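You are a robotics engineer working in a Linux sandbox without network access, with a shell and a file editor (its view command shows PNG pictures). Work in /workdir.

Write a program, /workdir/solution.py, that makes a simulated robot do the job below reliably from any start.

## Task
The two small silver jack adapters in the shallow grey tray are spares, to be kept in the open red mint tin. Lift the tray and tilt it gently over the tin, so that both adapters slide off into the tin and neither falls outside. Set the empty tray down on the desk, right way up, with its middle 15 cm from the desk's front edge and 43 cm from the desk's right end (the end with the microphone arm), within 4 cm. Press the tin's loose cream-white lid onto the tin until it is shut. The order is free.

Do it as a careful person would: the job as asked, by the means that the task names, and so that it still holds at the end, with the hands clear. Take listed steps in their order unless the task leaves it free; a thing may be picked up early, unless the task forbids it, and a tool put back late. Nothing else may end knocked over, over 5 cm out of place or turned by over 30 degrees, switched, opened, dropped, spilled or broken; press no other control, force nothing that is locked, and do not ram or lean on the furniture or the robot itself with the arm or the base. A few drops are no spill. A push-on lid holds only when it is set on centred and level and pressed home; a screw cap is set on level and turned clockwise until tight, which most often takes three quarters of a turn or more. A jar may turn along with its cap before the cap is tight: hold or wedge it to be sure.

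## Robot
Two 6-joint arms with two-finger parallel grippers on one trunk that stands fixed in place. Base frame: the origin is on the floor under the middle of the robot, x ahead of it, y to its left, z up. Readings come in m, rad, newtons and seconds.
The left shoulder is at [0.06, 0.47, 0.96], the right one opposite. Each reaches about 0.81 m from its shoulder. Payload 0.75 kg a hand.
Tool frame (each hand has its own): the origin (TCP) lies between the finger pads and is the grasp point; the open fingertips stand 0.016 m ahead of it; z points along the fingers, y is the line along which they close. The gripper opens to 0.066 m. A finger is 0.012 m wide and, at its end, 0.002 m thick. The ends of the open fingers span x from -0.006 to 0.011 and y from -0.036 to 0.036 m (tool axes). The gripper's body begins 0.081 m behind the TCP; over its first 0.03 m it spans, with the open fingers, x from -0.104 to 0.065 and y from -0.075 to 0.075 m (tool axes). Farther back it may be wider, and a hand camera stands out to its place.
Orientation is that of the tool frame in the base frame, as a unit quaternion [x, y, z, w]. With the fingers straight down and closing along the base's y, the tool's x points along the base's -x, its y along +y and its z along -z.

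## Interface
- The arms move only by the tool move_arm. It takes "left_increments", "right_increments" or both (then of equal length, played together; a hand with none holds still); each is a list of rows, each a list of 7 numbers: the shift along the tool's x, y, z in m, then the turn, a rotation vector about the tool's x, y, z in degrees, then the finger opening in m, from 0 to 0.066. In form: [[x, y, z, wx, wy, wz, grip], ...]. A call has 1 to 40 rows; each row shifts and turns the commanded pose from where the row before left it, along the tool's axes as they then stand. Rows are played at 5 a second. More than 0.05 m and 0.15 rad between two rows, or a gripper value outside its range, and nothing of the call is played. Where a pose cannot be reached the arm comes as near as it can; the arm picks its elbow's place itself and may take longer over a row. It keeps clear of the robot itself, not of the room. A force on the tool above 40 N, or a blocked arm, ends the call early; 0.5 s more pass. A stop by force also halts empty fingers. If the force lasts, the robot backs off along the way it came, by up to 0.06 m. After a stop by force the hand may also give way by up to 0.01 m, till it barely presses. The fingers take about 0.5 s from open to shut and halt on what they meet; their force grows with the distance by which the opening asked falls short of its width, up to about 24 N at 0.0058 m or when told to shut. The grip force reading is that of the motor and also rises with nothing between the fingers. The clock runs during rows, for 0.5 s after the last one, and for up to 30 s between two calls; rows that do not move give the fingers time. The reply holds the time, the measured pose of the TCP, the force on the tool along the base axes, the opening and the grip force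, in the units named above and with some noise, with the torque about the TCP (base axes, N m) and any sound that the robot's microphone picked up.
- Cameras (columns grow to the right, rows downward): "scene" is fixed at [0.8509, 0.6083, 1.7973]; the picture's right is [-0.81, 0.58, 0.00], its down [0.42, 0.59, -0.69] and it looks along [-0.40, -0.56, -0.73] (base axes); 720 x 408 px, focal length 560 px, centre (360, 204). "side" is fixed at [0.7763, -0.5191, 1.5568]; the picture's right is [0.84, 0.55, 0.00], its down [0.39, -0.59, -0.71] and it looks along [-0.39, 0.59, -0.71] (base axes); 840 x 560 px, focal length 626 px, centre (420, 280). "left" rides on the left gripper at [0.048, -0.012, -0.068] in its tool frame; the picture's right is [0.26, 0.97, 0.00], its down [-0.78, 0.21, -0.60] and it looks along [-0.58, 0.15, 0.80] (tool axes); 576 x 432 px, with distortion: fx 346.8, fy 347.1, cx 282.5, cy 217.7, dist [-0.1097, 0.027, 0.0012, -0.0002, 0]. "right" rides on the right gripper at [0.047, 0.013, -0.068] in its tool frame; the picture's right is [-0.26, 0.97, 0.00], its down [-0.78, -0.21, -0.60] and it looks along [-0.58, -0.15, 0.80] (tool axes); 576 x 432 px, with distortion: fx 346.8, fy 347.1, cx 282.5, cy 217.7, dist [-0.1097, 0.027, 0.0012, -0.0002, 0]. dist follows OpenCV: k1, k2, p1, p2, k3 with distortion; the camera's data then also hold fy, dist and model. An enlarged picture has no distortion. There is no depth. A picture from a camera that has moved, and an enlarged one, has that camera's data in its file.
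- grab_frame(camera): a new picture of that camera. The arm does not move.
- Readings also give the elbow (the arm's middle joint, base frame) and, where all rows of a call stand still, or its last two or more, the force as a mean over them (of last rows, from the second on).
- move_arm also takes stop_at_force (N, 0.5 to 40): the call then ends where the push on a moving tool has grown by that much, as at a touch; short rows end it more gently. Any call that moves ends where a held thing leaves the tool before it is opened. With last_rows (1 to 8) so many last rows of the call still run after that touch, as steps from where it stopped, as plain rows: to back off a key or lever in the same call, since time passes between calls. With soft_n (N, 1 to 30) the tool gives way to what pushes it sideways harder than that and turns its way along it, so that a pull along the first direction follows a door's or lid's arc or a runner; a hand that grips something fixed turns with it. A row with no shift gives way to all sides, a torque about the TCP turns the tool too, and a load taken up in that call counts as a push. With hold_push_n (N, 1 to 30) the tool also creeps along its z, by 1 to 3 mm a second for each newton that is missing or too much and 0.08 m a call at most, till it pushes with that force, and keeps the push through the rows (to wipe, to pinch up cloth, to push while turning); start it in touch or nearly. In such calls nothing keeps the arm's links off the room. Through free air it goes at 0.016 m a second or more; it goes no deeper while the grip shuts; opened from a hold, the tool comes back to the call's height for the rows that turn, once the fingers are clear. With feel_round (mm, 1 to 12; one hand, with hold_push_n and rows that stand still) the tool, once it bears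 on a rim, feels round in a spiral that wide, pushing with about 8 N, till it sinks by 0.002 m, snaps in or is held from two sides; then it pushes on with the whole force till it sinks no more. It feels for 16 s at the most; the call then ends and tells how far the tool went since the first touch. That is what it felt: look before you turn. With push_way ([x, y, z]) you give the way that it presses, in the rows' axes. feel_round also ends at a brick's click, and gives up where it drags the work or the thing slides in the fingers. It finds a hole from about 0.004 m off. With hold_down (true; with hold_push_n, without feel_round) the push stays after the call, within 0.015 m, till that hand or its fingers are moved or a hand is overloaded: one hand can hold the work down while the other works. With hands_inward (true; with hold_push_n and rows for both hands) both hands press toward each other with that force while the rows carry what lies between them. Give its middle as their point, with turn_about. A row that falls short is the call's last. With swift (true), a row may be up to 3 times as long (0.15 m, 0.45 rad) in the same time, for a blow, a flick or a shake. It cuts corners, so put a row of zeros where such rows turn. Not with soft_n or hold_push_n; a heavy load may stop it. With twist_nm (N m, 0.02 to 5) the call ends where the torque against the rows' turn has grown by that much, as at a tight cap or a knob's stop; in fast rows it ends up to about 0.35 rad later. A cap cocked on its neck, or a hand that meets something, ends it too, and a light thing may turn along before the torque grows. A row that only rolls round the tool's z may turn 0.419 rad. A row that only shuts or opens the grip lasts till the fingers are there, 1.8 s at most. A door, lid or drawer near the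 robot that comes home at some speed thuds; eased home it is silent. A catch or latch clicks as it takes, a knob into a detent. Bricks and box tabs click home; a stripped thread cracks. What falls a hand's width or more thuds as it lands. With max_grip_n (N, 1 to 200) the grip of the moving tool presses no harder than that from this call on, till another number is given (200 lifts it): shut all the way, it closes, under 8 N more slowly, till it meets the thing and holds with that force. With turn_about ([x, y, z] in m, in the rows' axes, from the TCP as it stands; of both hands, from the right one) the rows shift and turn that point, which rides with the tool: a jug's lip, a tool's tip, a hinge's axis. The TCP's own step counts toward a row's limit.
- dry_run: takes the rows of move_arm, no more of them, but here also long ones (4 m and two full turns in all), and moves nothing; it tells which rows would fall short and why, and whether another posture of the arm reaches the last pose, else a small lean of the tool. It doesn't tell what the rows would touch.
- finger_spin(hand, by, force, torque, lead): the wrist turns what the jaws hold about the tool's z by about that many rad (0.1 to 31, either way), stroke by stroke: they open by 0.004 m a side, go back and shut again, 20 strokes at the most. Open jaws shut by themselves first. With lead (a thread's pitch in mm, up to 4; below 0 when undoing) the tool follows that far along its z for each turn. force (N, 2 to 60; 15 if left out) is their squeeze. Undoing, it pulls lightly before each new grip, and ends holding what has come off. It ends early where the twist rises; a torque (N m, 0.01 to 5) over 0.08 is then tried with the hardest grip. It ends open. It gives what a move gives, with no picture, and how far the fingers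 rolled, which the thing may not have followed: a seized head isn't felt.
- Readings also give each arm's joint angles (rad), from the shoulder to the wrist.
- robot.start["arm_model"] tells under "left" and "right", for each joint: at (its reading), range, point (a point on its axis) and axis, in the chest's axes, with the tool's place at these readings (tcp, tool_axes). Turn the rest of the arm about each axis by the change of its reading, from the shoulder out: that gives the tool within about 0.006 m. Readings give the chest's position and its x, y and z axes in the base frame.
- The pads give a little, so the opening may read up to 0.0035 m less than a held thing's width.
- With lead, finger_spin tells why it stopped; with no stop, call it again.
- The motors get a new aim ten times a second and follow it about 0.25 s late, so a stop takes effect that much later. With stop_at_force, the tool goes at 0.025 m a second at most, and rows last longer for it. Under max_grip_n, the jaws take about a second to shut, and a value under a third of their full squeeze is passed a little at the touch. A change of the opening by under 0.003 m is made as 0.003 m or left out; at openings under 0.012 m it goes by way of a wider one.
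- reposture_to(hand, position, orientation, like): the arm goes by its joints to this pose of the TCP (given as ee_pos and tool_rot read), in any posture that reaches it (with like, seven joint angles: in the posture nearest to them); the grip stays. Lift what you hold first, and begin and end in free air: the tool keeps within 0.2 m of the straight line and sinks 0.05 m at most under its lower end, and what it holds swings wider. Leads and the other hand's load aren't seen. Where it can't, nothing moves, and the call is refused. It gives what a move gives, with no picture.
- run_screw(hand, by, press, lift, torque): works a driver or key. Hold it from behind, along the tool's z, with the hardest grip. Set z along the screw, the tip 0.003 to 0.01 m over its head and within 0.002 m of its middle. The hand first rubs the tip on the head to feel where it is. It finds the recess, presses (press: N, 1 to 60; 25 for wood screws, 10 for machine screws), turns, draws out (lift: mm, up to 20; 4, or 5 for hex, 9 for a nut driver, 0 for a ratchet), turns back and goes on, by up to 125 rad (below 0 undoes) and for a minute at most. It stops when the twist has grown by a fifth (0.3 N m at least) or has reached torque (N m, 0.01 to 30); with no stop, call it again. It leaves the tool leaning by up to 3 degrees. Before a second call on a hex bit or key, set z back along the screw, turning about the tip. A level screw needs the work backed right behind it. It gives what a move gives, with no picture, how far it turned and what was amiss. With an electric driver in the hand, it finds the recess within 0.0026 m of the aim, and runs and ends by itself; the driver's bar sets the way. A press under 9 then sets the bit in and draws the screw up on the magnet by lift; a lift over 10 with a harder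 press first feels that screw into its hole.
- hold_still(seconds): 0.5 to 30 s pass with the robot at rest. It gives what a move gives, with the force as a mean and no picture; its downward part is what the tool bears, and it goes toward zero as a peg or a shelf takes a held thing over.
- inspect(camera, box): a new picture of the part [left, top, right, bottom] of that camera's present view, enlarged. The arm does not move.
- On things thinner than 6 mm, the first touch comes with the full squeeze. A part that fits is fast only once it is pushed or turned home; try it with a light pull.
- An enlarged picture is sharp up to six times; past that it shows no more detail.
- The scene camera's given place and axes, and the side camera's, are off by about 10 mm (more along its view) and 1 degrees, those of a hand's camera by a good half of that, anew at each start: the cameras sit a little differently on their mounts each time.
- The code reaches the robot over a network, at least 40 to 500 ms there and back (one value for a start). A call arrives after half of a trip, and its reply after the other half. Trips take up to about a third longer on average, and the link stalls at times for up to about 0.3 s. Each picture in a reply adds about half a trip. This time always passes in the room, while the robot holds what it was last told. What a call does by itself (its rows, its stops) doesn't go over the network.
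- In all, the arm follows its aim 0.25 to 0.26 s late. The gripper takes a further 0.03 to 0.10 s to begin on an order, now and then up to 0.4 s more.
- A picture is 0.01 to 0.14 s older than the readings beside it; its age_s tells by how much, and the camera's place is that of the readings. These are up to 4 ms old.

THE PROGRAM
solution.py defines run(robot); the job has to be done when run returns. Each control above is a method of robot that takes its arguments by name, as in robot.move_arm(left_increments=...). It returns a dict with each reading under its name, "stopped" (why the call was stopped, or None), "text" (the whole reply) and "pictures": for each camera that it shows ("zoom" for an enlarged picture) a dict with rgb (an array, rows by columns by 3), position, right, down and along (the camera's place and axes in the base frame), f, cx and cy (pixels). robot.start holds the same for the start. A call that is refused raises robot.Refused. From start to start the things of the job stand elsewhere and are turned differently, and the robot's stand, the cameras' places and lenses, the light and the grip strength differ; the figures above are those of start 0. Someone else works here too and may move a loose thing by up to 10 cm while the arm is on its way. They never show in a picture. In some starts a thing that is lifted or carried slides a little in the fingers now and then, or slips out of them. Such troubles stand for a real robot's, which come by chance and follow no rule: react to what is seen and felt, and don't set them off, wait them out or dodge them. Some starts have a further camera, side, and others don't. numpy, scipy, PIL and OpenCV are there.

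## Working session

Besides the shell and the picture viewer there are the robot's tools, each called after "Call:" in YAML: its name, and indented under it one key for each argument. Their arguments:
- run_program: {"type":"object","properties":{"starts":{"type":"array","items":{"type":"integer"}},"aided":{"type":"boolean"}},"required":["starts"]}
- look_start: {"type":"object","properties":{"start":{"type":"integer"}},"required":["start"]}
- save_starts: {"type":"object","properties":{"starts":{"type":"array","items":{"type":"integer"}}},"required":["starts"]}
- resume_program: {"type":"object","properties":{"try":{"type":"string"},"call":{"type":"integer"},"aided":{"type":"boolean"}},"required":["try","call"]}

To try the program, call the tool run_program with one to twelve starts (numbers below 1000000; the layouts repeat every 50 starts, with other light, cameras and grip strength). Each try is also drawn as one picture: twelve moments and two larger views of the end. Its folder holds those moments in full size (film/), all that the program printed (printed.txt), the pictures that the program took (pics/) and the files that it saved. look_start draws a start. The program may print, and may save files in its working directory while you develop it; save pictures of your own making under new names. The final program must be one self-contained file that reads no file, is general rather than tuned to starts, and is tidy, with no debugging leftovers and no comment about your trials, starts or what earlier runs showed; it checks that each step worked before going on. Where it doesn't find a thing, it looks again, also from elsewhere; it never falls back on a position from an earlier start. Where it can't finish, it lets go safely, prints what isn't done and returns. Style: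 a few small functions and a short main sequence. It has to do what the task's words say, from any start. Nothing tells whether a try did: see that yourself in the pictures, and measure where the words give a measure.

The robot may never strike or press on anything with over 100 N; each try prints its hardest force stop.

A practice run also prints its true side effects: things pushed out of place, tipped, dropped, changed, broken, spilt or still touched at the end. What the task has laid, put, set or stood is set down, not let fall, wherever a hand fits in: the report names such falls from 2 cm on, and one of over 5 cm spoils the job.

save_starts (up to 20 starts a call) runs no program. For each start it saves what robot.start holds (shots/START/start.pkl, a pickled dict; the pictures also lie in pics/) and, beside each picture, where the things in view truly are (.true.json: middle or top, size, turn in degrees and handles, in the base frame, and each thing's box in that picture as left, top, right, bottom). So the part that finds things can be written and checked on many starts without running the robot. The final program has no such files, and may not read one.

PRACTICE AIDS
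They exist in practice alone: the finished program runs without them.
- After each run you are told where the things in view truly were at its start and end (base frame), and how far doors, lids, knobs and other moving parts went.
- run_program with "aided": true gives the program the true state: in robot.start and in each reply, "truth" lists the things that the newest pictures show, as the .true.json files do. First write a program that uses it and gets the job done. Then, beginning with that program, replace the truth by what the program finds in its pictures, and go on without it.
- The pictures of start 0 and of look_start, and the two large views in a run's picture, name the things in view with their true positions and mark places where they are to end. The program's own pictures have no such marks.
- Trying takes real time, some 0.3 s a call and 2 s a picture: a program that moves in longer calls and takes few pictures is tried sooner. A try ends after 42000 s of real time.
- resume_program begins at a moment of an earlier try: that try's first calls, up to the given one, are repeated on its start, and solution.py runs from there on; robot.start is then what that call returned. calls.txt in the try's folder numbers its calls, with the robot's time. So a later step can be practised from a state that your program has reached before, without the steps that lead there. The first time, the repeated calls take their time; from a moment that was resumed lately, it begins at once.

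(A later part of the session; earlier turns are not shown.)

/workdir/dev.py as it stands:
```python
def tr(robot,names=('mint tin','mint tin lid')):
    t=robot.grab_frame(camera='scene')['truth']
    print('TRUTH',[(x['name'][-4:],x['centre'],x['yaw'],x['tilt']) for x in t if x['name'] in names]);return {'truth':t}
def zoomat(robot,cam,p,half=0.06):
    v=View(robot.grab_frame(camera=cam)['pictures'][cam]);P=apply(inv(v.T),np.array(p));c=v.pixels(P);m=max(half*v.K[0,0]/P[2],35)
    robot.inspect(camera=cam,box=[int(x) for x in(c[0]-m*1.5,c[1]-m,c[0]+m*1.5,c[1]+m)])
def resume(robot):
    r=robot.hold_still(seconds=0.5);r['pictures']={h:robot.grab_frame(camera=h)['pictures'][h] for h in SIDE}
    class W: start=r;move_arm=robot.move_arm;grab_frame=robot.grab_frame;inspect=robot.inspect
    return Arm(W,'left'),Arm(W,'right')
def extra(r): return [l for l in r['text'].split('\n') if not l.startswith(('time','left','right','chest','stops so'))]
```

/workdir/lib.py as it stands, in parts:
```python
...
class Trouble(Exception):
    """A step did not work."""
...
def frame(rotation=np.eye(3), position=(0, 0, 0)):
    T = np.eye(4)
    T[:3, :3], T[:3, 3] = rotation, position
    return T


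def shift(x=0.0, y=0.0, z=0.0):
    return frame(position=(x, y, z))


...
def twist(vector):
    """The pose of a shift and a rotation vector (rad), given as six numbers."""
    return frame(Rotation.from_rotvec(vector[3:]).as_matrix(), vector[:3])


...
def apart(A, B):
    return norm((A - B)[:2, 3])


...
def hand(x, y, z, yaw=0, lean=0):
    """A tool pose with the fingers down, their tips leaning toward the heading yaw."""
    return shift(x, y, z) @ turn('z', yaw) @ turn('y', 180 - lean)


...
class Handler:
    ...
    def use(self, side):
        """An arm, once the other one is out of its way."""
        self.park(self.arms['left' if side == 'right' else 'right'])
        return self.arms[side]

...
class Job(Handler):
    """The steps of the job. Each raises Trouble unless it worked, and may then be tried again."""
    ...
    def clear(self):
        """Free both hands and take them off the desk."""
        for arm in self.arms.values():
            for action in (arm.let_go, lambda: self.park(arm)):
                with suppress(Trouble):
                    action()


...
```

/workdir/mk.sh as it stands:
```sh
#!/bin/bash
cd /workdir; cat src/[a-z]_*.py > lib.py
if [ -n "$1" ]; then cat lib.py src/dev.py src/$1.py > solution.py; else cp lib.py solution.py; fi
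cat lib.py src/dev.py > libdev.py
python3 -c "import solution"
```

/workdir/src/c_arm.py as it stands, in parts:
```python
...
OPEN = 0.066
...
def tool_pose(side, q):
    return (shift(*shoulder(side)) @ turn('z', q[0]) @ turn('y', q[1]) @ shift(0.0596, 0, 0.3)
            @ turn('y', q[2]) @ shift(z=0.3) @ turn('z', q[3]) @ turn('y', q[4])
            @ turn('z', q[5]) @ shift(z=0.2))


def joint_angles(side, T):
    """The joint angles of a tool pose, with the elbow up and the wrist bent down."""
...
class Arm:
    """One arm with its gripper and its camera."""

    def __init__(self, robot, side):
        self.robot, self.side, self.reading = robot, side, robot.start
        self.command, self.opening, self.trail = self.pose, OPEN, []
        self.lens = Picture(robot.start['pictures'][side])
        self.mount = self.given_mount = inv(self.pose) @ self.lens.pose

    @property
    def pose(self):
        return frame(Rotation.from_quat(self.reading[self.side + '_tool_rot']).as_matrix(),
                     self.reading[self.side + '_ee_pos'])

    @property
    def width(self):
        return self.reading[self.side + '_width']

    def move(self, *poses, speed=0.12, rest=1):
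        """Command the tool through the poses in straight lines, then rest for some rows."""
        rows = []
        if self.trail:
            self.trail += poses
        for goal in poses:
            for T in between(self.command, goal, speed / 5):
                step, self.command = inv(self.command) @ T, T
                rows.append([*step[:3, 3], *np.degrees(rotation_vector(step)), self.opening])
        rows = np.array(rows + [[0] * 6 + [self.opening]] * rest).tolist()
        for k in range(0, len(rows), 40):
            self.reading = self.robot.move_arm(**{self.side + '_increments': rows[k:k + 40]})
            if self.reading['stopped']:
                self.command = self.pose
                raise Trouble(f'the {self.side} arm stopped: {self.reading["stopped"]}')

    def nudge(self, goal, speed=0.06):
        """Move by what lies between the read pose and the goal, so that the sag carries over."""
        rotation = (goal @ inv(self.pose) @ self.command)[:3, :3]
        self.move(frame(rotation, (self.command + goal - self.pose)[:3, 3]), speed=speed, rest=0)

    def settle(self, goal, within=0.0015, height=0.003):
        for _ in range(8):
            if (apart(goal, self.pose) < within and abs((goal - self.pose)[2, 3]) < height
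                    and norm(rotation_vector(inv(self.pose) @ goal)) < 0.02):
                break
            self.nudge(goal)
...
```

```bash
cd /workdir; cat src/exp7.py; python3 - <<'E'
import re
p='src/c_arm.py';s=open(p).read()
s=s.replace("""        self.command, self.opening, self.trail = self.pose, OPEN, []
""","""        self.command, self.opening, self.trail = self.pose, OPEN, []
        self.slack = np.zeros((2, 6))  # how far each joint trailed when it last fell, and rose
""")
s=s.replace("""    def move(self, *poses, speed=0.12, rest=1):
        \"\"\"Command the tool through the poses in straight lines, then rest for some rows.\"\"\"
        rows = []
""","""    @property
    def joints(self):
        return joint_angles(self.side, self.pose)

    @property
    def lag(self):
        return joint_angles(self.side, self.command) - self.joints

    def move(self, *poses, speed=0.12, rest=1):
        \"\"\"Command the tool through the poses in straight lines, then rest for some rows.\"\"\"
        rows, before = [], self.joints
""")
s=s.replace("""                raise Trouble(f'the {self.side} arm stopped: {self.reading["stopped"]}')

    def nudge(self, goal, speed=0.06):
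        \"\"\"Move by what lies between the read pose and the goal, so that the sag carries over.\"\"\"
        rotation = (goal @ inv(self.pose) @ self.command)[:3, :3]
        self.move(frame(rotation, (self.command + goal - self.pose)[:3, 3]), speed=speed, rest=0)
""","""                raise Trouble(f'the {self.side} arm stopped: {self.reading["stopped"]}')
        if len(poses) == 1:
            self.slack = np.where(np.outer((-1, 1), self.joints - before) > 0.2, self.lag, self.slack)

    def nudge(self, goal, speed=0.06):
        \"\"\"Move to a goal nearby, commanding beyond it what the joints lose to sag and friction.\"\"\"
        aim, (low, high) = joint_angles(self.side, goal), self.slack
        lag, way, margin = self.lag, aim - self.joints, 0.1 * np.abs(high - low)
        lag = np.where(way > 0.05, np.maximum(lag, high - margin), lag)
        lag = np.where(way < -0.05, np.minimum(lag, low + margin), lag)
        self.move(tool_pose(self.side, aim + lag), speed=speed, rest=0)
""")
open(p,'w').write(s)
E
cat > src/exp8.py <<'E'

def old_nudge(self, goal, speed=0.06):
    rotation = (goal @ inv(self.pose) @ self.command)[:3, :3]
    self.move(frame(rotation, (self.command + goal - self.pose)[:3, 3]), speed=speed, rest=0)
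def run(robot):
    OUT=open('trace.txt','w')
    job=Job(robot);rng=np.random.default_rng(1)
    for side,base in (('left',hand(0.45,0.05,0.99,-105+90,20)),('right',hand(0.5,-0.02,1.0,75,25))):
        arm=job.use(side)
        arm.move(shift(-.1,0,.06)@base);arm.move(base)
        goals=[shift(*rng.uniform(-.008,.008,3))@base@twist(np.r_[0,0,0,rng.normal(0,.02,3)]) for _ in range(8)]
        for name,f in (('new',Arm.nudge),('old',old_nudge)):
            res=[]
            for g in goals:
                es=[]
                for k in range(4):
                    q0=arm.joints;want=joint_angles(side,g)-q0
                    f(arm,g);e=(arm.pose-g)[:3,3]*1000;es.append((norm(e[:2]),abs(e[2])))
                    print(side,name,k,'want',want.round(2),'got',(arm.joints-q0).round(2),'lag',arm.lag.round(2),'e',e.round(1),file=OUT)
                res.append(es)
            res=np.array(res)
            print(side,name,'xy',res[...,0].mean(0).round(1),res[...,0].max(0).round(1),'z',res[...,1].mean(0).round(1),res[...,1].max(0).round(1))
            if name=='new':print(arm.slack.round(2).tolist())
    job.clear()
E
./mk.sh exp8; python3 - <<'E'
import sys;sys.path.insert(0,'/workdir')
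from lib import *
for side,base in (('left',hand(0.45,0.05,0.99,-105+90,20)),('right',hand(0.5,-0.02,1.0,75,25))): print(joint_angles(side,base).round())
E
```

```text
def pinch(x,y,z,yaw,lean): return hand(x,y,z,yaw,lean)@shift(z=-0.012)
def run(robot):
    robot=Spy(robot);L=Arm(robot,'left');R=Arm(robot,'right')
    R.move(hand(0.22,-0.28,0.97,40,15))
    tin,lid=facing(true('tin'),turn('z',-90)),true('lid')
    G=pinch(-0.02,0,0.011,0,10)
    L.move(hand(0.26,0.2,1.02,-50,10),L.viewpoint(lid@G,lid[:3,3],0.18));print(L.calibrate())
    T,q=fit(L.look(LID,lid,.03),LID,lid,.025);print(q,show(T))
    L.move(shift(z=.035)@T@G);L.touch_down(T@G);print('down',show(inv(T@G)@L.pose),L.reading['left_contact_force']);L.set_fingers(0);print(L.width)
    L.settle(shift(z=.1)@T@G);S,q=fit(L.look(LID,L.pose@inv(G),.01),LID,L.pose@inv(G),.01);print('held',q,show(inv(S)@L.pose@inv(G)));G=inv(S)@L.pose
    for off in((0.0,0.006),(0.0,0.0045),(0.0,0.003),(0,0.002),(0,0)):
        tr(robot);tin=facing(true('tin'),turn('z',-90))
        goal=tin@shift(off[0],off[1],0.07)
        if off[1]==0.006: L.move(shift(z=.03)@goal@G)
        for k in range(2):
            L.settle(shift(z=0.015)@goal@G if k==0 else P,.0007,.004)
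            p=L.look();Tt,q=fit(p,TIN,tin if k==0 else Tt,.025 if k==0 else .008);keep('tin under lid',p,T=Tt,shape='tin',seen=q)
            t={x['name']:x for x in robot.grab_frame(camera='scene')['truth']};a,b=true('tin',t.values()),true('lid',t.values());rel=inv(facing(a,tin))@facing(b,tin)
            if k==1: print(' seen %.2f'%q,show(inv(Tt)@L.pose@inv(G)),'true',show(rel))
            P=shift(*(tin[:3,:3]@(np.array([*off,0.085])-rel[:3,3])))@L.pose;P=shift(*P[:3,3])@turn('z',-heading(rel))@shift(*-P[:3,3])@P
        P=shift(z=-.015)@P;L.touch_down(P);tr(robot);P=L.pose;L.set_fingers(OPEN);L.settle(shift(z=.04)@P);L.set_fingers(0)
        top=P@inv(G)@hand(0,0,0.012+0.022,0,10)@shift(.003);L.touch_down(top);f0=L.reading['left_contact_force'];p0=L.pose
        print('press',f0,L.press(20),show(inv(p0)@L.pose));tr(robot)
        L.settle(shift(z=.025)@top);L.set_fingers(OPEN);L.settle(shift(z=.04)@P);L.settle(P);L.set_fingers(0);L.settle(shift(z=.02)@P);print('OFF',off);tr(robot)
        if true('tin')[2,3]>0.806: break
    L.touch_down(P);L.set_fingers(OPEN)
    dump()
[-51.  34.  56.  12.  74. -38.]
[ 41.  49.  28.  14.  82. -33.]
```

```bash
cd /workdir; sed -i 's/hand(0.5,-0.02,1.0,75,25)/hand(0.47,-0.07,0.95,75,25)/; s/hand(0.45,0.05,0.99,-105+90,20)/hand(0.45,0.05,0.93,-15,20)/' src/exp8.py; ./mk.sh exp8; python3 - <<'E'
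import sys;sys.path.insert(0,'/workdir')
from lib import *
for side,base in (('left',hand(0.45,0.05,0.93,-105+90,20)),('right',hand(0.47,-0.07,0.95,75,25))): print(joint_angles(side,base).round())
E
```

```text
[-51.  35.  65.  13.  64. -40.]
[ 39.  31.  69.  17.  60. -41.]
```

Call:
run_program:
  starts: [3,0,18]
  aided: true

```text
start 3: the program ran to its end; ended at 141 s after 137 calls; force stops 0; side effects: none; picture: runs/017_start3/film.png
truly, at the start (base frame, m): badge blank tray middle [0.45, -0.13, 0.807], turned -90.0 degrees; mint tin middle [0.351, 0.049, 0.835], turned 151.0 degrees; jack adapter middle [0.45, -0.146, 0.809], turned -90.0 degrees; jack adapter middle [0.459, -0.121, 0.809], turned -90.0 degrees; studio desk top [0.47, 0.04, 0.8], turned -90.0 degrees; microphone boom middle [0.472, -0.286, 1.223], turned to 45.0 degrees (shut -5.0, open 45.0); mint tin lid middle [0.45, 0.15, 0.806], turned -90.0 degrees; headphones middle [0.471, 0.394, 0.842], turned -70.0 degrees; gate pedal footswitch middle [0.616, -0.142, 0.847], slid to -0.0 (shut 0.0, open 0.004)
truly, at the end (base frame, m): badge blank tray middle [0.45, -0.13, 0.807], turned -90.0 degrees; mint tin middle [0.351, 0.049, 0.835], turned 151.0 degrees; jack adapter middle [0.45, -0.146, 0.809], turned -90.0 degrees; jack adapter middle [0.459, -0.121, 0.809], turned -90.0 degrees; studio desk top [0.47, 0.04, 0.8], turned -90.0 degrees; headphones middle [0.471, 0.394, 0.842], turned -70.0 degrees; microphone arm middle [0.344, -0.579, 0.965], turned to -20.0 degrees (shut -20.0, open 80.0); mint tin lid middle [0.45, 0.15, 0.806], turned -90.0 degrees; microphone boom middle [0.472, -0.286, 1.223], turned to 45.0 degrees (shut -5.0, open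 45.0); computer mouse middle [0.39, -0.43, 0.679], turned -98.0 degrees; right arrow key middle [0.317, -0.041, 0.678], slid to -0.0 (shut 0.0, open 0.002); down arrow key middle [0.317, -0.022, 0.678], slid to -0.0 (shut 0.0, open 0.002); headphone lead middle [0.446, 0.573, 0.808]; up arrow key middle [0.337, -0.022, 0.678], slid to -0.0 (shut 0.0, open 0.002); left arrow key middle [0.317, -0.002, 0.678], slid to -0.0 (shut 0.0, open 0.002); computer keyboard middle [0.359, 0.12, 0.667], turned -90.0 degrees
truly, parts that move: microphone boom turns from -5 (shut) to 45 (open) degrees: 45 at the start, 45 to 45 on the way, 45 at the end; gate pedal footswitch slides from 0 (shut) to 4 (open) mm: -0 at the start, -0 to -0 on the way, -0 at the end; microphone arm turns from -20 (shut) to 80 (open) degrees: -20 at the start, -20 to -20 on the way, -20 at the end; chorus pedal footswitch slides from 0 (shut) to 4 (open) mm: -0 at the start, -0 to -0 on the way, -0 at the end; chorus pedal level knob turns from 0 (shut) to 270 (open) degrees: 108 at the start, 108 to 108 on the way, 108 at the end; keyboard tray slides from 0 (shut) to 260 (open) mm: 0 at the start, 0 to 0 on the way, 0 at the end; chorus pedal depth knob turns from 0 (shut) to 270 (open) degrees: 108 at the start, 108 to 108 on the way, 108 at the end; gate pedal level knob turns from 0 (shut) to 270 (open) degrees: 108 at the start, 108 to 108 on the way, 108 at the end
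left new xy [0.9 0.9 1.3 1.1] [1.5 1.6 2.2 2.2] z [4.9 0.9 1.2 1.1] [19.8  4.4  2.9  2.7]
[[-0.14, -1.95, -0.83, 0.17, 0.16, -0.04], [0.26, 0.55, -0.23, 0.14, 0.35, 0.31]]
left old xy [2.1 1.1 1.3 1.1] [4.8 1.8 2.4 2.2] z [10.  3.  2.  2.] [20.9 10.9  5.3  5.2]
right new xy [1.2 0.9 0.8 1. ] [2.3 2.  1.1 1.5] z [2.6 0.5 1.3 1. ] [12.7  1.5  3.7  2.6]
[[-0.06, -2.01, -0.25, -0.72, 0.09, -0.27], [0.33, 0.46, 0.07, -0.44, -0.2, 0.47]]
right old xy [2.7 0.8 1.2 1.4] [3.6 1.3 2.1 2. ] z [8.9 4.3 1.4 0.6] [21.2 11.   4.   1.2]

start 0: the program ran to its end; ended at 164 s after 137 calls; force stops 0; side effects: none; picture: runs/017_start0/film.png
truly, at the start (base frame, m): badge blank tray middle [0.5, -0.18, 0.807], turned -90.0 degrees; mint tin middle [0.623, 0.044, 0.835], turned 93.0 degrees; jack adapter middle [0.5, -0.196, 0.809], turned -90.0 degrees; jack adapter middle [0.509, -0.171, 0.809], turned -90.0 degrees; studio desk top [0.52, -0.01, 0.8], turned -90.0 degrees; microphone boom middle [0.522, -0.336, 1.223], turned to 45.0 degrees (shut -5.0, open 45.0); mint tin lid middle [0.5, 0.1, 0.806], turned -90.0 degrees; headphones middle [0.521, 0.344, 0.842], turned -70.0 degrees
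truly, at the end (base frame, m): badge blank tray middle [0.5, -0.18, 0.807], turned -90.0 degrees; mint tin middle [0.623, 0.044, 0.835], turned 93.0 degrees; jack adapter middle [0.5, -0.196, 0.809], turned -90.0 degrees; jack adapter middle [0.509, -0.171, 0.809], turned -90.0 degrees; studio desk top [0.52, -0.01, 0.8], turned -90.0 degrees; headphones middle [0.521, 0.344, 0.842], turned -70.0 degrees; left control key middle [0.367, 0.236, 0.678], slid to -0.0 (shut 0.0, open 0.002); right arrow key middle [0.367, -0.091, 0.678], slid to -0.0 (shut 0.0, open 0.002); left alt key middle [0.367, 0.207, 0.678], slid to -0.0 (shut 0.0, open 0.002); function key middle [0.367, 0.182, 0.678], slid to -0.0 (shut 0.0, open 0.002); down arrow key middle [0.367, -0.072, 0.678], slid to -0.0 (shut 0.0, open 0.002); microphone arm middle [0.394, -0.629, 0.965], turned to -20.0 degrees (shut -20.0, open 80.0); mint tin lid middle [0.5, 0.1, 0.806], turned -90.0 degrees; up arrow key middle [0.387, -0.072, 0.678], slid to -0.0 (shut 0.0, open 0.002); microphone boom middle [0.522, -0.336, 1.223], turned to 45.0 degrees (shut -5.0, open 45.0); left arrow key middle [0.367, -0.052, 0.678], slid to -0.0 (shut 0.0, open 0.002)
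truly, parts that move: microphone boom turns from -5 (shut) to 45 (open) degrees: 45 at the start, 45 to 45 on the way, 45 at the end; right arrow key slides from 0 (shut) to 2 (open) mm: -0 at the start, -0 to -0 on the way, -0 at the end; down arrow key slides from 0 (shut) to 2 (open) mm: -0 at the start, -0 to -0 on the way, -0 at the end; microphone arm turns from -20 (shut) to 80 (open) degrees: -20 at the start, -20 to -20 on the way, -20 at the end; left arrow key slides from 0 (shut) to 2 (open) mm: -0 at the start, -0 to -0 on the way, -0 at the end; right control key slides from 0 (shut) to 2 (open) mm: -0 at the start, -0 to -0 on the way, -0 at the end; right alt key slides from 0 (shut) to 2 (open) mm: -0 at the start, -0 to -0 on the way, -0 at the end; space bar slides from 0 (shut) to 2 (open) mm: -0 at the start, -0 to -0 on the way, -0 at the end
left new xy [1.4 0.8 1.2 1. ] [2.7 1.3 1.8 1.5] z [2.8 0.4 1.1 1.9] [15.4  1.4  1.9  4.3]
[[-0.28, -1.86, -0.04, 0.22, -0.31, -0.22], [0.12, 0.85, -0.0, 0.46, 0.35, -0.14]]
left old xy [2.1 1.  1.1 1.2] [3.2 1.6 2.1 2. ] z [9.9 4.  2.6 1.9] [20.8 13.1  5.9  5.2]
right new xy [1.7 1.1 1.  1. ] [2.4 2.5 1.9 1.9] z [3.3 1.1 1.  1.6] [11.6  2.3  3.1  3.1]
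[[-0.25, -2.02, -0.24, -0.09, -0.01, -0.29], [0.07, 0.39, 0.55, 0.02, 0.01, -0.07]]
right old xy [1.8 0.8 1.5 1.5] [3.6 1.5 2.5 1.9] z [8.5 5.8 2.7 0.5] [20.8 13.9  9.1  1.3]

start 18: the program ran to its end; ended at 141 s after 137 calls; force stops 0; side effects: none; picture: runs/017_start18/film.png
truly, at the start (base frame, m): badge blank tray middle [0.5, -0.13, 0.807], turned -90.0 degrees; mint tin middle [0.422, 0.06, 0.835], turned 8.0 degrees; jack adapter middle [0.5, -0.146, 0.809], turned -90.0 degrees; jack adapter middle [0.509, -0.121, 0.809], turned -90.0 degrees; studio desk top [0.52, 0.04, 0.8], turned -90.0 degrees; microphone boom middle [0.522, -0.286, 1.223], turned to 45.0 degrees (shut -5.0, open 45.0); mint tin lid middle [0.5, 0.15, 0.806], turned -90.0 degrees
truly, at the end (base frame, m): badge blank tray middle [0.5, -0.13, 0.807], turned -90.0 degrees; mint tin middle [0.422, 0.06, 0.835], turned 8.0 degrees; jack adapter middle [0.5, -0.146, 0.809], turned -90.0 degrees; jack adapter middle [0.509, -0.121, 0.809], turned -90.0 degrees; studio desk top [0.52, 0.04, 0.8], turned -90.0 degrees; headphones middle [0.521, 0.395, 0.842], turned -70.0 degrees; microphone arm middle [0.395, -0.579, 0.965], turned to -20.0 degrees (shut -20.0, open 80.0); left control key middle [0.367, 0.286, 0.678], slid to -0.0 (shut 0.0, open 0.002); left alt key middle [0.367, 0.257, 0.678], slid to -0.0 (shut 0.0, open 0.002); mint tin lid middle [0.5, 0.15, 0.806], turned -90.0 degrees; function key middle [0.367, 0.232, 0.678], slid to -0.0 (shut 0.0, open 0.002); computer mouse middle [0.44, -0.43, 0.679], turned -98.0 degrees; space bar middle [0.367, 0.16, 0.678], slid to -0.0 (shut 0.0, open 0.002); microphone boom middle [0.522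, -0.286, 1.223], turned to 45.0 degrees (shut -5.0, open 45.0); right arrow key middle [0.367, -0.041, 0.678], slid to -0.0 (shut 0.0, open 0.002); down arrow key middle [0.367, -0.022, 0.678], slid to -0.0 (shut 0.0, open 0.002)
truly, parts that move: microphone boom turns from -5 (shut) to 45 (open) degrees: 45 at the start, 45 to 45 on the way, 45 at the end; microphone arm turns from -20 (shut) to 80 (open) degrees: -20 at the start, -20 to -20 on the way, -20 at the end; right arrow key slides from 0 (shut) to 2 (open) mm: -0 at the start, -0 to -0 on the way, -0 at the end; down arrow key slides from 0 (shut) to 2 (open) mm: -0 at the start, -0 to -0 on the way, -0 at the end; left arrow key slides from 0 (shut) to 2 (open) mm: -0 at the start, -0 to -0 on the way, -0 at the end; right control key slides from 0 (shut) to 2 (open) mm: -0 at the start, -0 to -0 on the way, -0 at the end; right alt key slides from 0 (shut) to 2 (open) mm: -0 at the start, -0 to -0 on the way, -0 at the end; space bar slides from 0 (shut) to 2 (open) mm: -0 at the start, -0 to -0 on the way, -0 at the end
left new xy [1.8 1.4 1.2 1.4] [3.1 2.2 2.2 2.7] z [1.7 1.1 1.8 2.2] [4.4 3.1 5.3 5.5]
[[-0.06, -1.88, -0.1, 0.17, 0.08, 0.07], [0.12, 0.63, 0.36, -0.08, -0.14, 0.02]]
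left old xy [2.3 1.1 1.4 1.2] [3.7 2.  2.4 1.8] z [8.5 3.7 2.1 2.3] [18.   9.8  6.4  6.5]
right new xy [1.6 1.4 1.2 0.9] [3.2 3.2 2.2 1.5] z [2.4 1.  1.6 1.3] [9.3 2.7 4.3 2.7]
[[-0.08, -1.89, -0.43, -0.77, -0.08, 0.16], [0.23, 0.58, 0.23, -0.3, 0.11, 0.22]]
right old xy [2.4 1.2 1.1 1.1] [4.1 1.7 2.2 2. ] z [10.4  4.6  1.8  2.3] [19.9 11.6  7.4  7. ]
```

```bash
cd /workdir; grep 'left new' runs/017_start3/trace.txt | sed 's/left new//; s/  */ /g' | cut -c1-170
```

```text
 0 want [ 0.46 0.89 -0.03 0.62 0.41 0.66] got [0.38 0.63 0.01 0.59 0.1 0.36] lag [ 0.27 0.86 -0.47 0.21 0.26 0.55] e [-0.1 -1.5 2.5]
 1 want [ 0.08 0.25 -0.04 0.03 0.32 0.29] got [0.05 0.27 0.05 0.07 0.1 0.69] lag [ 0.31 0.84 -0.56 0.17 0.47 0.15] e [ 0. -0.5 -0.5]
 2 want [ 0.04 -0.02 -0.08 -0.04 0.22 -0.4 ] got [ 0.1 0.21 -0.12 0.07 0.49 -0.12] lag [ 0.25 0.61 -0.53 0.06 0.21 -0.26] e [ 0.2 1.4 -2.2]
 3 want [-0.06 -0.23 0.03 -0.11 -0.27 -0.28] got [ 0.08 -0.04 -0.17 -0.56 -0.19 -0.32] lag [-0.16 -0.13 -0.33 0.5 -0.62 -0.22] e [ 0.2 -0.2 -1.1]
 0 want [ 0.05 0.38 -1.86 -0.61 -0.62 1.1 ] got [-0.05 0.22 -1.6 -0.09 -0.97 1.23] lag [-0.06 0.71 -0.61 -0.02 -0.27 -0.02] e [0.6 0.1 0.7]
 1 want [ 0.1 0.16 -0.26 -0.52 0.35 -0.13] got [ 0.17 0.24 -0.42 -0.42 0.31 -0.37] lag [ 0.17 0.63 -0.45 -0.12 0.2 0.04] e [1.3 0.1 0.3]
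 2 want [-0.07 -0.08 0.17 -0.1 0.04 0.24] got [-0. -0.01 -0. -0.08 0.42 -0.04] lag [-0.09 -0. 0.48 -0.14 -0.17 0.32] e [0.3 1.1 0. ]
 3 want [-0.07 -0.07 0.17 -0.01 -0.38 0.28] got [-0.07 0.05 -0.03 0.05 0.05 0.27] lag [-0.09 -0.12 0.67 -0.2 -0.68 0.33] e [-0.1 0.8 -0.3]
 0 want [-0.15 -2.3 4.79 -0.07 -2.96 -1.55] got [-0.09 -0.3 4.78 -0.38 -3.17 -1.37] lag [-0.15 -2.12 0.67 0.11 -0.47 -0.11] e [ -0.9 0.4 -19.8]
 1 want [-0.06 -2. 0. 0.31 0.22 -0.18] got [-0.13 -2.12 0.25 0.45 0.19 -0.4 ] lag [-0.08 -2. 0.42 0.07 -0.18 0.11] e [-0.8 0.5 -0.3]
 2 want [ 0.07 0.12 -0.25 -0.14 0.02 0.22] got [ 0.06 -0.23 0.29 0.01 -0.25 0.04] lag [ 0.25 0.71 -0.9 -0.08 0.1 0.5 ] e [-0.6 1.1 0.4]
 3 want [ 0.01 0.34 -0.54 -0.15 0.28 0.18] got [ 0.09 0.54 -1.14 -0. 0.49 0.21] lag [ 0.16 0.52 -0.3 -0.22 -0.12 0.47] e [ 2.1 -0.5 1.6]
 0 want [-0.85 2. -4.94 -0.42 4.97 1.5 ] got [-0.75 1.8 -4.48 -0.65 4.49 1.68] lag [-0.12 0.72 -0.76 0. 0.36 0.29] e [-0.1 0.3 -0.5]
 1 want [-0.1 0.2 -0.46 0.23 0.48 -0.19] got [-0.04 0.3 -0.84 -0.13 0.77 0.13] lag [-0.18 0.62 -0.38 0.42 0.07 -0.19] e [-0.1 -0.6 0.8]
 2 want [-0.06 -0.1 0.38 0.36 -0.29 -0.32] got [-0.15 -0. -0.01 0.46 -0.04 -0.17] lag [-0.09 0.52 -0. 0.32 -0.18 -0.34] e [ 0. -0.9 1.2]
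 3 want [ 0.09 -0.1 0.38 -0.1 -0.25 -0.15] got [ 0.1 0.01 0.02 -0.19 -0.06 -0.57] lag [ 0.22 0.42 0.36 0.12 -0.37 0.08] e [ 0.3 -0.7 0.9]
 0 want [ 1.23 -0.19 1.42 0.84 -2.26 0.18] got [ 1.25 0.03 0.96 0.64 -1.9 0.32] lag [ 0.21 0.21 0.82 0.48 -0.74 0.13] e [ 0.1 -0.6 0.2]
 1 want [-0.02 -0.21 0.46 0.2 -0.37 -0.14] got [ 0.03 -0.07 1.06 0.41 -1.01 0.05] lag [ 0.16 0.06 0.22 0.27 -0.09 -0.1 ] e [ 0.4 0.9 -4.4]
 2 want [-0.05 -0.14 -0.6 -0.21 0.65 -0.19] got [ 0.04 0.08 -0.54 -0.38 0.8 -0.06] lag [ 0.07 -0.16 -0.38 0.2 -0.1 -0.23] e [-0.3 1. -2.9]
 3 want [-0.09 -0.22 -0.06 0.17 -0.15 -0.12] got [-0.03 0.01 -0.28 0.09 0.04 -0.14] lag [-0.15 -0.4 -0.16 0.34 -0.29 -0.21] e [ 0.4 0.2 -1.3]
 0 want [-0.34 -3.05 4.31 -2.52 -2.76 1.19] got [-0.41 -1.3 3.69 -2.05 -2.49 0.91] lag [-0.07 -2.16 0.79 -0.26 -0.56 0.4 ] e [ 1.1 -0.2 -13.6]
 1 want [ 0.07 -1.76 0.61 -0.47 -0.27 0.28] got [ 0.05 -1.84 0.75 -0.91 -0.49 0.53] lag [ 0.21 -2.07 0.66 0.17 -0.33 0.15] e [-1.2 -1.2 -0. ]
 2 want [ 0.03 0.08 -0.14 0.44 0.23 -0.25] got [ 0.1 -0.04 0.26 0.37 -0.05 -0.17] lag [ 0.14 0.48 -0.47 0.33 0.16 -0. ] e [-0.2 0.8 -0.9]
 3 want [-0.07 0.13 -0.39 0.07 0.28 -0.09] got [ 0.02 0.08 -0.31 0.01 0.24 -0.18] lag [-0.13 0.53 -0.55 0.38 0.2 0.09] e [ 0.3 0.6 -0. ]
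 0 want [-0.87 1.77 -0.37 3.98 -1.43 -4.28] got [-0.86 1.6 -0.33 4.05 -1.22 -4. ] lag [-0.14 0.7 -0.59 0.31 -0.49 -0.2 ] e [-0.2 0.9 1.3]
 1 want [-0.01 0.17 -0.04 -0.08 -0.21 -0.28] got [-0.04 0.31 -0.2 0.06 -0.24 -0.22] lag [-0.11 0.55 -0.43 0.05 -0.45 -0.26] e [ 0.5 -0.5 -0.3]
 2 want [ 0.03 -0.14 0.16 -0.14 0.03 -0.06] got [-0.04 -0.03 -0.05 -0.31 -0.25 -0.07] lag [-0.03 -1.92 -0.22 0.22 -0.17 -0.25] e [ 0. -2.2 0.3]
 3 want [ 0.07 -0.11 0.21 0.17 0.28 0.01] got [ 0. -0.19 -0.11 0.1 0.24 -0.2 ] lag [ 0.25 -1.85 0.09 0.38 0.2 -0.04] e [ 0.2 -1.8 2.7]
 0 want [ 0.43 -1.13 0.67 -1.21 1.88 1.53] got [ 0.42 -0.92 0.27 -1.02 2.19 1.19] lag [ 0.26 -2.06 0.5 0.04 -0.11 0.47] e [ 0.8 -0.1 0.2]
 1 want [ 0.01 -0.21 0.41 -0.19 -0.31 0.34] got [ 0.01 -0.32 0.44 -0.16 -0.09 0.51] lag [ 0.26 -1.95 0.46 0. -0.38 0.31] e [-0.4 0.8 0.6]
 2 want [-0. 0.11 -0.04 -0.04 -0.22 -0.16] got [ 0.16 -0.15 0.66 -0.2 -0.76 -0.14] lag [ 0.1 0.56 -0.23 0.17 0.16 -0.03] e [-0.1 1.5 -1.4]
 3 want [-0.16 0.25 -0.69 0.17 0.55 -0.02] got [-0.06 0.09 -0.27 0.33 0.36 0. ] lag [-0.2 0.72 -0.83 0.14 0.35 -0.05] e [ 0.3 1.8 -0.7]
```

```bash
cd /workdir; cat > src/exp8.py <<'E'

def mk(rest,gain,dead):
    def nudge(self, goal, speed=0.06):
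        aim, (low, high) = joint_angles(self.side, goal), self.slack
        lag, way, margin = self.lag, aim - self.joints, 0.1 * np.abs(high - low)
        lag = np.where(way > dead, np.maximum(lag, high - margin), lag)
        lag = np.where(way < -dead, np.minimum(lag, low + margin), lag)
        self.move(tool_pose(self.side, aim + lag-np.clip((1-gain)*way,-.2,.2)), speed=speed, rest=rest)
    return nudge
def run(robot):
    OUT=open('trace.txt','w')
    job=Job(robot);rng=np.random.default_rng(1)
    for side,base in (('left',hand(0.45,0.05,0.93,-105+90,20)),):
        arm=job.use(side)
        arm.move(shift(-.1,0,.06)@base);arm.move(base)
        goals=[shift(*rng.uniform(-.008,.008,3))@base@twist(np.r_[0,0,0,rng.normal(0,.02,3)]) for _ in range(10)]
        for name in ((2,1,.05),(0,1,.05),(1,1,.05),(2,1,.15),(0,.6,.15),(1,.6,.15),(2,.6,.15)):
            res=[];f=mk(*name)
            for g in goals:
                es=[]
                for k in range(4):
                    q0=arm.joints;want=joint_angles(side,g)-q0
                    f(arm,g);e=(arm.pose-g)[:3,3]*1000;es.append((norm(e[:2]),abs(e[2])))
                    print(side,name,k,'want',want.round(2),'got',(arm.joints-q0).round(2),'lag',arm.lag.round(2),'e',e.round(1),file=OUT)
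                p=arm.pose;arm.move(rest=5);res.append(es+[(1000*apart(p,arm.pose),1000*abs((p-arm.pose)[2,3]))])
            res=np.array(res)
            print(name,'xy',res[...,0].mean(0).round(1),res[...,0].max(0).round(1),'z',res[...,1].mean(0).round(1),res[...,1].max(0).round(1))
    job.clear()
E
./mk.sh exp8
```

```text
(no output)
```

Call:
run_program:
  starts: [3]
  aided: true

```text
start 3: the program ran to its end; ended at 460 s after 356 calls; force stops 0; side effects: none; picture: runs/018_start3/film.png
truly, at the start (base frame, m): badge blank tray middle [0.45, -0.13, 0.807], turned -90.0 degrees; mint tin middle [0.351, 0.049, 0.835], turned 151.0 degrees; jack adapter middle [0.45, -0.146, 0.809], turned -90.0 degrees; jack adapter middle [0.459, -0.121, 0.809], turned -90.0 degrees; studio desk top [0.47, 0.04, 0.8], turned -90.0 degrees; microphone boom middle [0.472, -0.286, 1.223], turned to 45.0 degrees (shut -5.0, open 45.0); mint tin lid middle [0.45, 0.15, 0.806], turned -90.0 degrees; headphones middle [0.471, 0.394, 0.842], turned -70.0 degrees; gate pedal footswitch middle [0.616, -0.142, 0.847], slid to -0.0 (shut 0.0, open 0.004)
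truly, at the end (base frame, m): badge blank tray middle [0.45, -0.13, 0.807], turned -90.0 degrees; mint tin middle [0.351, 0.049, 0.835], turned 151.0 degrees; jack adapter middle [0.45, -0.146, 0.809], turned -90.0 degrees; jack adapter middle [0.459, -0.121, 0.809], turned -90.0 degrees; studio desk top [0.47, 0.04, 0.8], turned -90.0 degrees; headphones middle [0.471, 0.394, 0.842], turned -70.0 degrees; microphone arm middle [0.344, -0.579, 0.965], turned to -20.0 degrees (shut -20.0, open 80.0); mint tin lid middle [0.45, 0.15, 0.806], turned -90.0 degrees; microphone boom middle [0.472, -0.286, 1.223], turned to 45.0 degrees (shut -5.0, open 45.0); computer mouse middle [0.39, -0.43, 0.679], turned -98.0 degrees; right arrow key middle [0.317, -0.041, 0.678], slid to -0.0 (shut 0.0, open 0.002); headphone lead middle [0.446, 0.573, 0.808]; down arrow key middle [0.317, -0.022, 0.678], slid to -0.0 (shut 0.0, open 0.002); up arrow key middle [0.337, -0.022, 0.678], slid to -0.0 (shut 0.0, open 0.002); computer keyboard middle [0.359, 0.12, 0.667], turned -90.0 degrees; left arrow key middle [0.317, -0.002, 0.678], slid to -0.0 (shut 0.0, open 0.002)
truly, parts that move: microphone boom turns from -5 (shut) to 45 (open) degrees: 45 at the start, 45 to 45 on the way, 45 at the end; gate pedal footswitch slides from 0 (shut) to 4 (open) mm: -0 at the start, -0 to -0 on the way, -0 at the end; microphone arm turns from -20 (shut) to 80 (open) degrees: -20 at the start, -20 to -20 on the way, -20 at the end; chorus pedal footswitch slides from 0 (shut) to 4 (open) mm: -0 at the start, -0 to -0 on the way, -0 at the end; chorus pedal level knob turns from 0 (shut) to 270 (open) degrees: 108 at the start, 108 to 108 on the way, 108 at the end; keyboard tray slides from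 0 (shut) to 260 (open) mm: 0 at the start, 0 to 0 on the way, 0 at the end; chorus pedal depth knob turns from 0 (shut) to 270 (open) degrees: 108 at the start, 108 to 108 on the way, 108 at the end; right arrow key slides from 0 (shut) to 2 (open) mm: -0 at the start, -0 to -0 on the way, -0 at the end
(2, 1, 0.05) xy [1.3 0.9 1.3 0.8 0.3] [2.3 2.1 2.3 1.4 0.4] z [2.2 0.5 1.  1.7 0.4] [12.   1.   3.1  3.4  0.8]
(0, 1, 0.05) xy [1.1 1.  1.  0.8 0.3] [2.1 2.  2.9 1.9 0.5] z [1.1 0.7 0.9 1.7 0.4] [4.2 1.4 3.1 3.8 1.5]
(1, 1, 0.05) xy [1.3 0.8 1.2 1.3 0.3] [2.5 1.3 2.6 1.8 0.8] z [2.1 0.8 1.2 0.9 0.3] [7.2 2.3 3.  1.8 0.8]
(2, 1, 0.15) xy [1.1 0.7 1.  0.9 0.3] [1.9 1.7 1.5 1.7 0.6] z [1.6 0.6 1.2 1.4 0.5] [3.5 1.7 4.6 2.7 1.1]
(0, 0.6, 0.15) xy [3.2 1.  0.7 1.  0.3] [4.5 1.7 1.2 2.5 0.4] z [2.2 1.4 1.1 1.  0.5] [4.7 2.8 2.9 2.7 1.1]
(1, 0.6, 0.15) xy [2.7 1.1 1.  1.  0.2] [3.9 2.  2.2 2.  0.4] z [2.6 1.2 0.8 0.6 0.3] [6.  3.2 2.1 2.  0.7]
(2, 0.6, 0.15) xy [2.7 1.1 0.8 0.6 0.2] [3.9 1.7 1.4 1.3 0.5] z [2.3 1.3 0.7 0.6 0.4] [3.3 2.6 1.7 1.5 0.8]
```

```bash
cd /workdir; sed -n '236,240p;330,336p' runs/016_start3/calls.txt | cut -c1-400; grep -il 'click\|thud' runs/*/calls.txt runs/*/printed.txt; cat exp4.py | tail -30 | cut -c1-220
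```

```text
236 280.6 s move_arm
237 281.5 s move_arm
238 284.7 s move_arm
239 286.5 s move_arm
240 287.6 s move_arm
330 384.8 s move_arm
331 385.6 s move_arm
332 386.5 s move_arm
333 389.6 s move_arm
334 390.8 s move_arm
335 391.9 s move_arm
336 394.2 s move_arm
    p=apply(tin,np.array([0,-back,0]))-R@[0,.0475,.014];p[2]=tin[2,3]+.07+gap-low
    return frame(R,p)
def aim(arm,p,yaw,lean,dist):
    T=down([0,0,0],yaw,lean);C=T@arm.mount;T[:3,3]=p-dist*(C[:3,2]-0.15*C[:3,1])-C[:3,3];return T
def ads(robot):
    t=robot.grab_frame(camera='side')['truth'];print('   ',[(x['name'][-4:],x['centre'],x['yaw'],x['tilt']) for x in t if x['name'] in('jack adapter','badge blank tray','mint tin')])
def run(robot):
    L,R=Arm(robot,'left'),Arm(robot,'right');r=robot.start
    tray=objframe(thing(r,'badge blank tray'))@frame(rz(np.pi));tin=objframe(thing(r,'mint tin'))
    if tin[1,0]<0: tin=tin@frame(rz(np.pi))
    R.move(down([0.26,-0.25,0.97],30,10));L.move(down([0.3,0.25,1.0],-40,10))
    L.move(aim(L,tin[:3,3]+[0,0,.08],-65,25,0.3),still=1);L.calibrate()
    R.move(aim(R,tray[:3,3],90,10,0.22),still=1);R.calibrate();tray=flat(R.look('tray',tray,margin=0.025));tinR=flat(R.look('tin',tin,margin=0.025))
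    G=down([0.0,-.04875,.0035+.0222+.001],0,30);R.grip=0.03
    R.move(frame(p=[0,0,.04])@tray@G);R.settle(frame(p=[0,0,.012])@tray@G);R.settle(tray@G,ztol=.001);print(R.force)
    R.jaws(0,still=2);print('width',R.width,R.force);ads(robot)
    R.by([0,0,.06],v=.01,still=1);ads(robot);R.shot();zoomat(robot,'side',R.pose[:3,3],0.1)
    R.move(frame(p=[0,0,.12])@tray@G,v=.015)
    R.move(traypose(tinR,0,.04)@G,v=.015,w=.05)
    tinL=L.look('tin',tin,margin=0.025)
    fix=np.eye(4)
    for th in(15,30,45,60,70,70,80,90,95,100,105,110,115,120):
        gap=np.interp(th,[0,60,80],[.04,.02,.006]);T=traypose(tinR,th,gap)
        R.move(fix@T@G,v=.01,w=.07,still=1);print('th',th,show(inv(T)@R.pose@inv(G)));ads(robot)
        if th>=45:
            tinL=L.look('tin',tinL);S=L.look('tray',tinL@inv(tinR)@T,margin=.02);rel=inv(flat(tinL))@S
            lip=np.array([0,.0475,.014]);e=apply(inv(tinR)@T,lip)-apply(rel,lip);print('  rel',show(rel),'lip err',e*1000)
            if th<=80: fix=frame(p=tinR[:3,:3]@e)@fix
    zoomat(robot,'side',tin[:3,3]+[0,0,.08],0.1);zoomat(robot,'scene',tin[:3,3]+[0,0,.08],0.1)
    pickle.dump(LOG,open('log.pkl','wb'))
```

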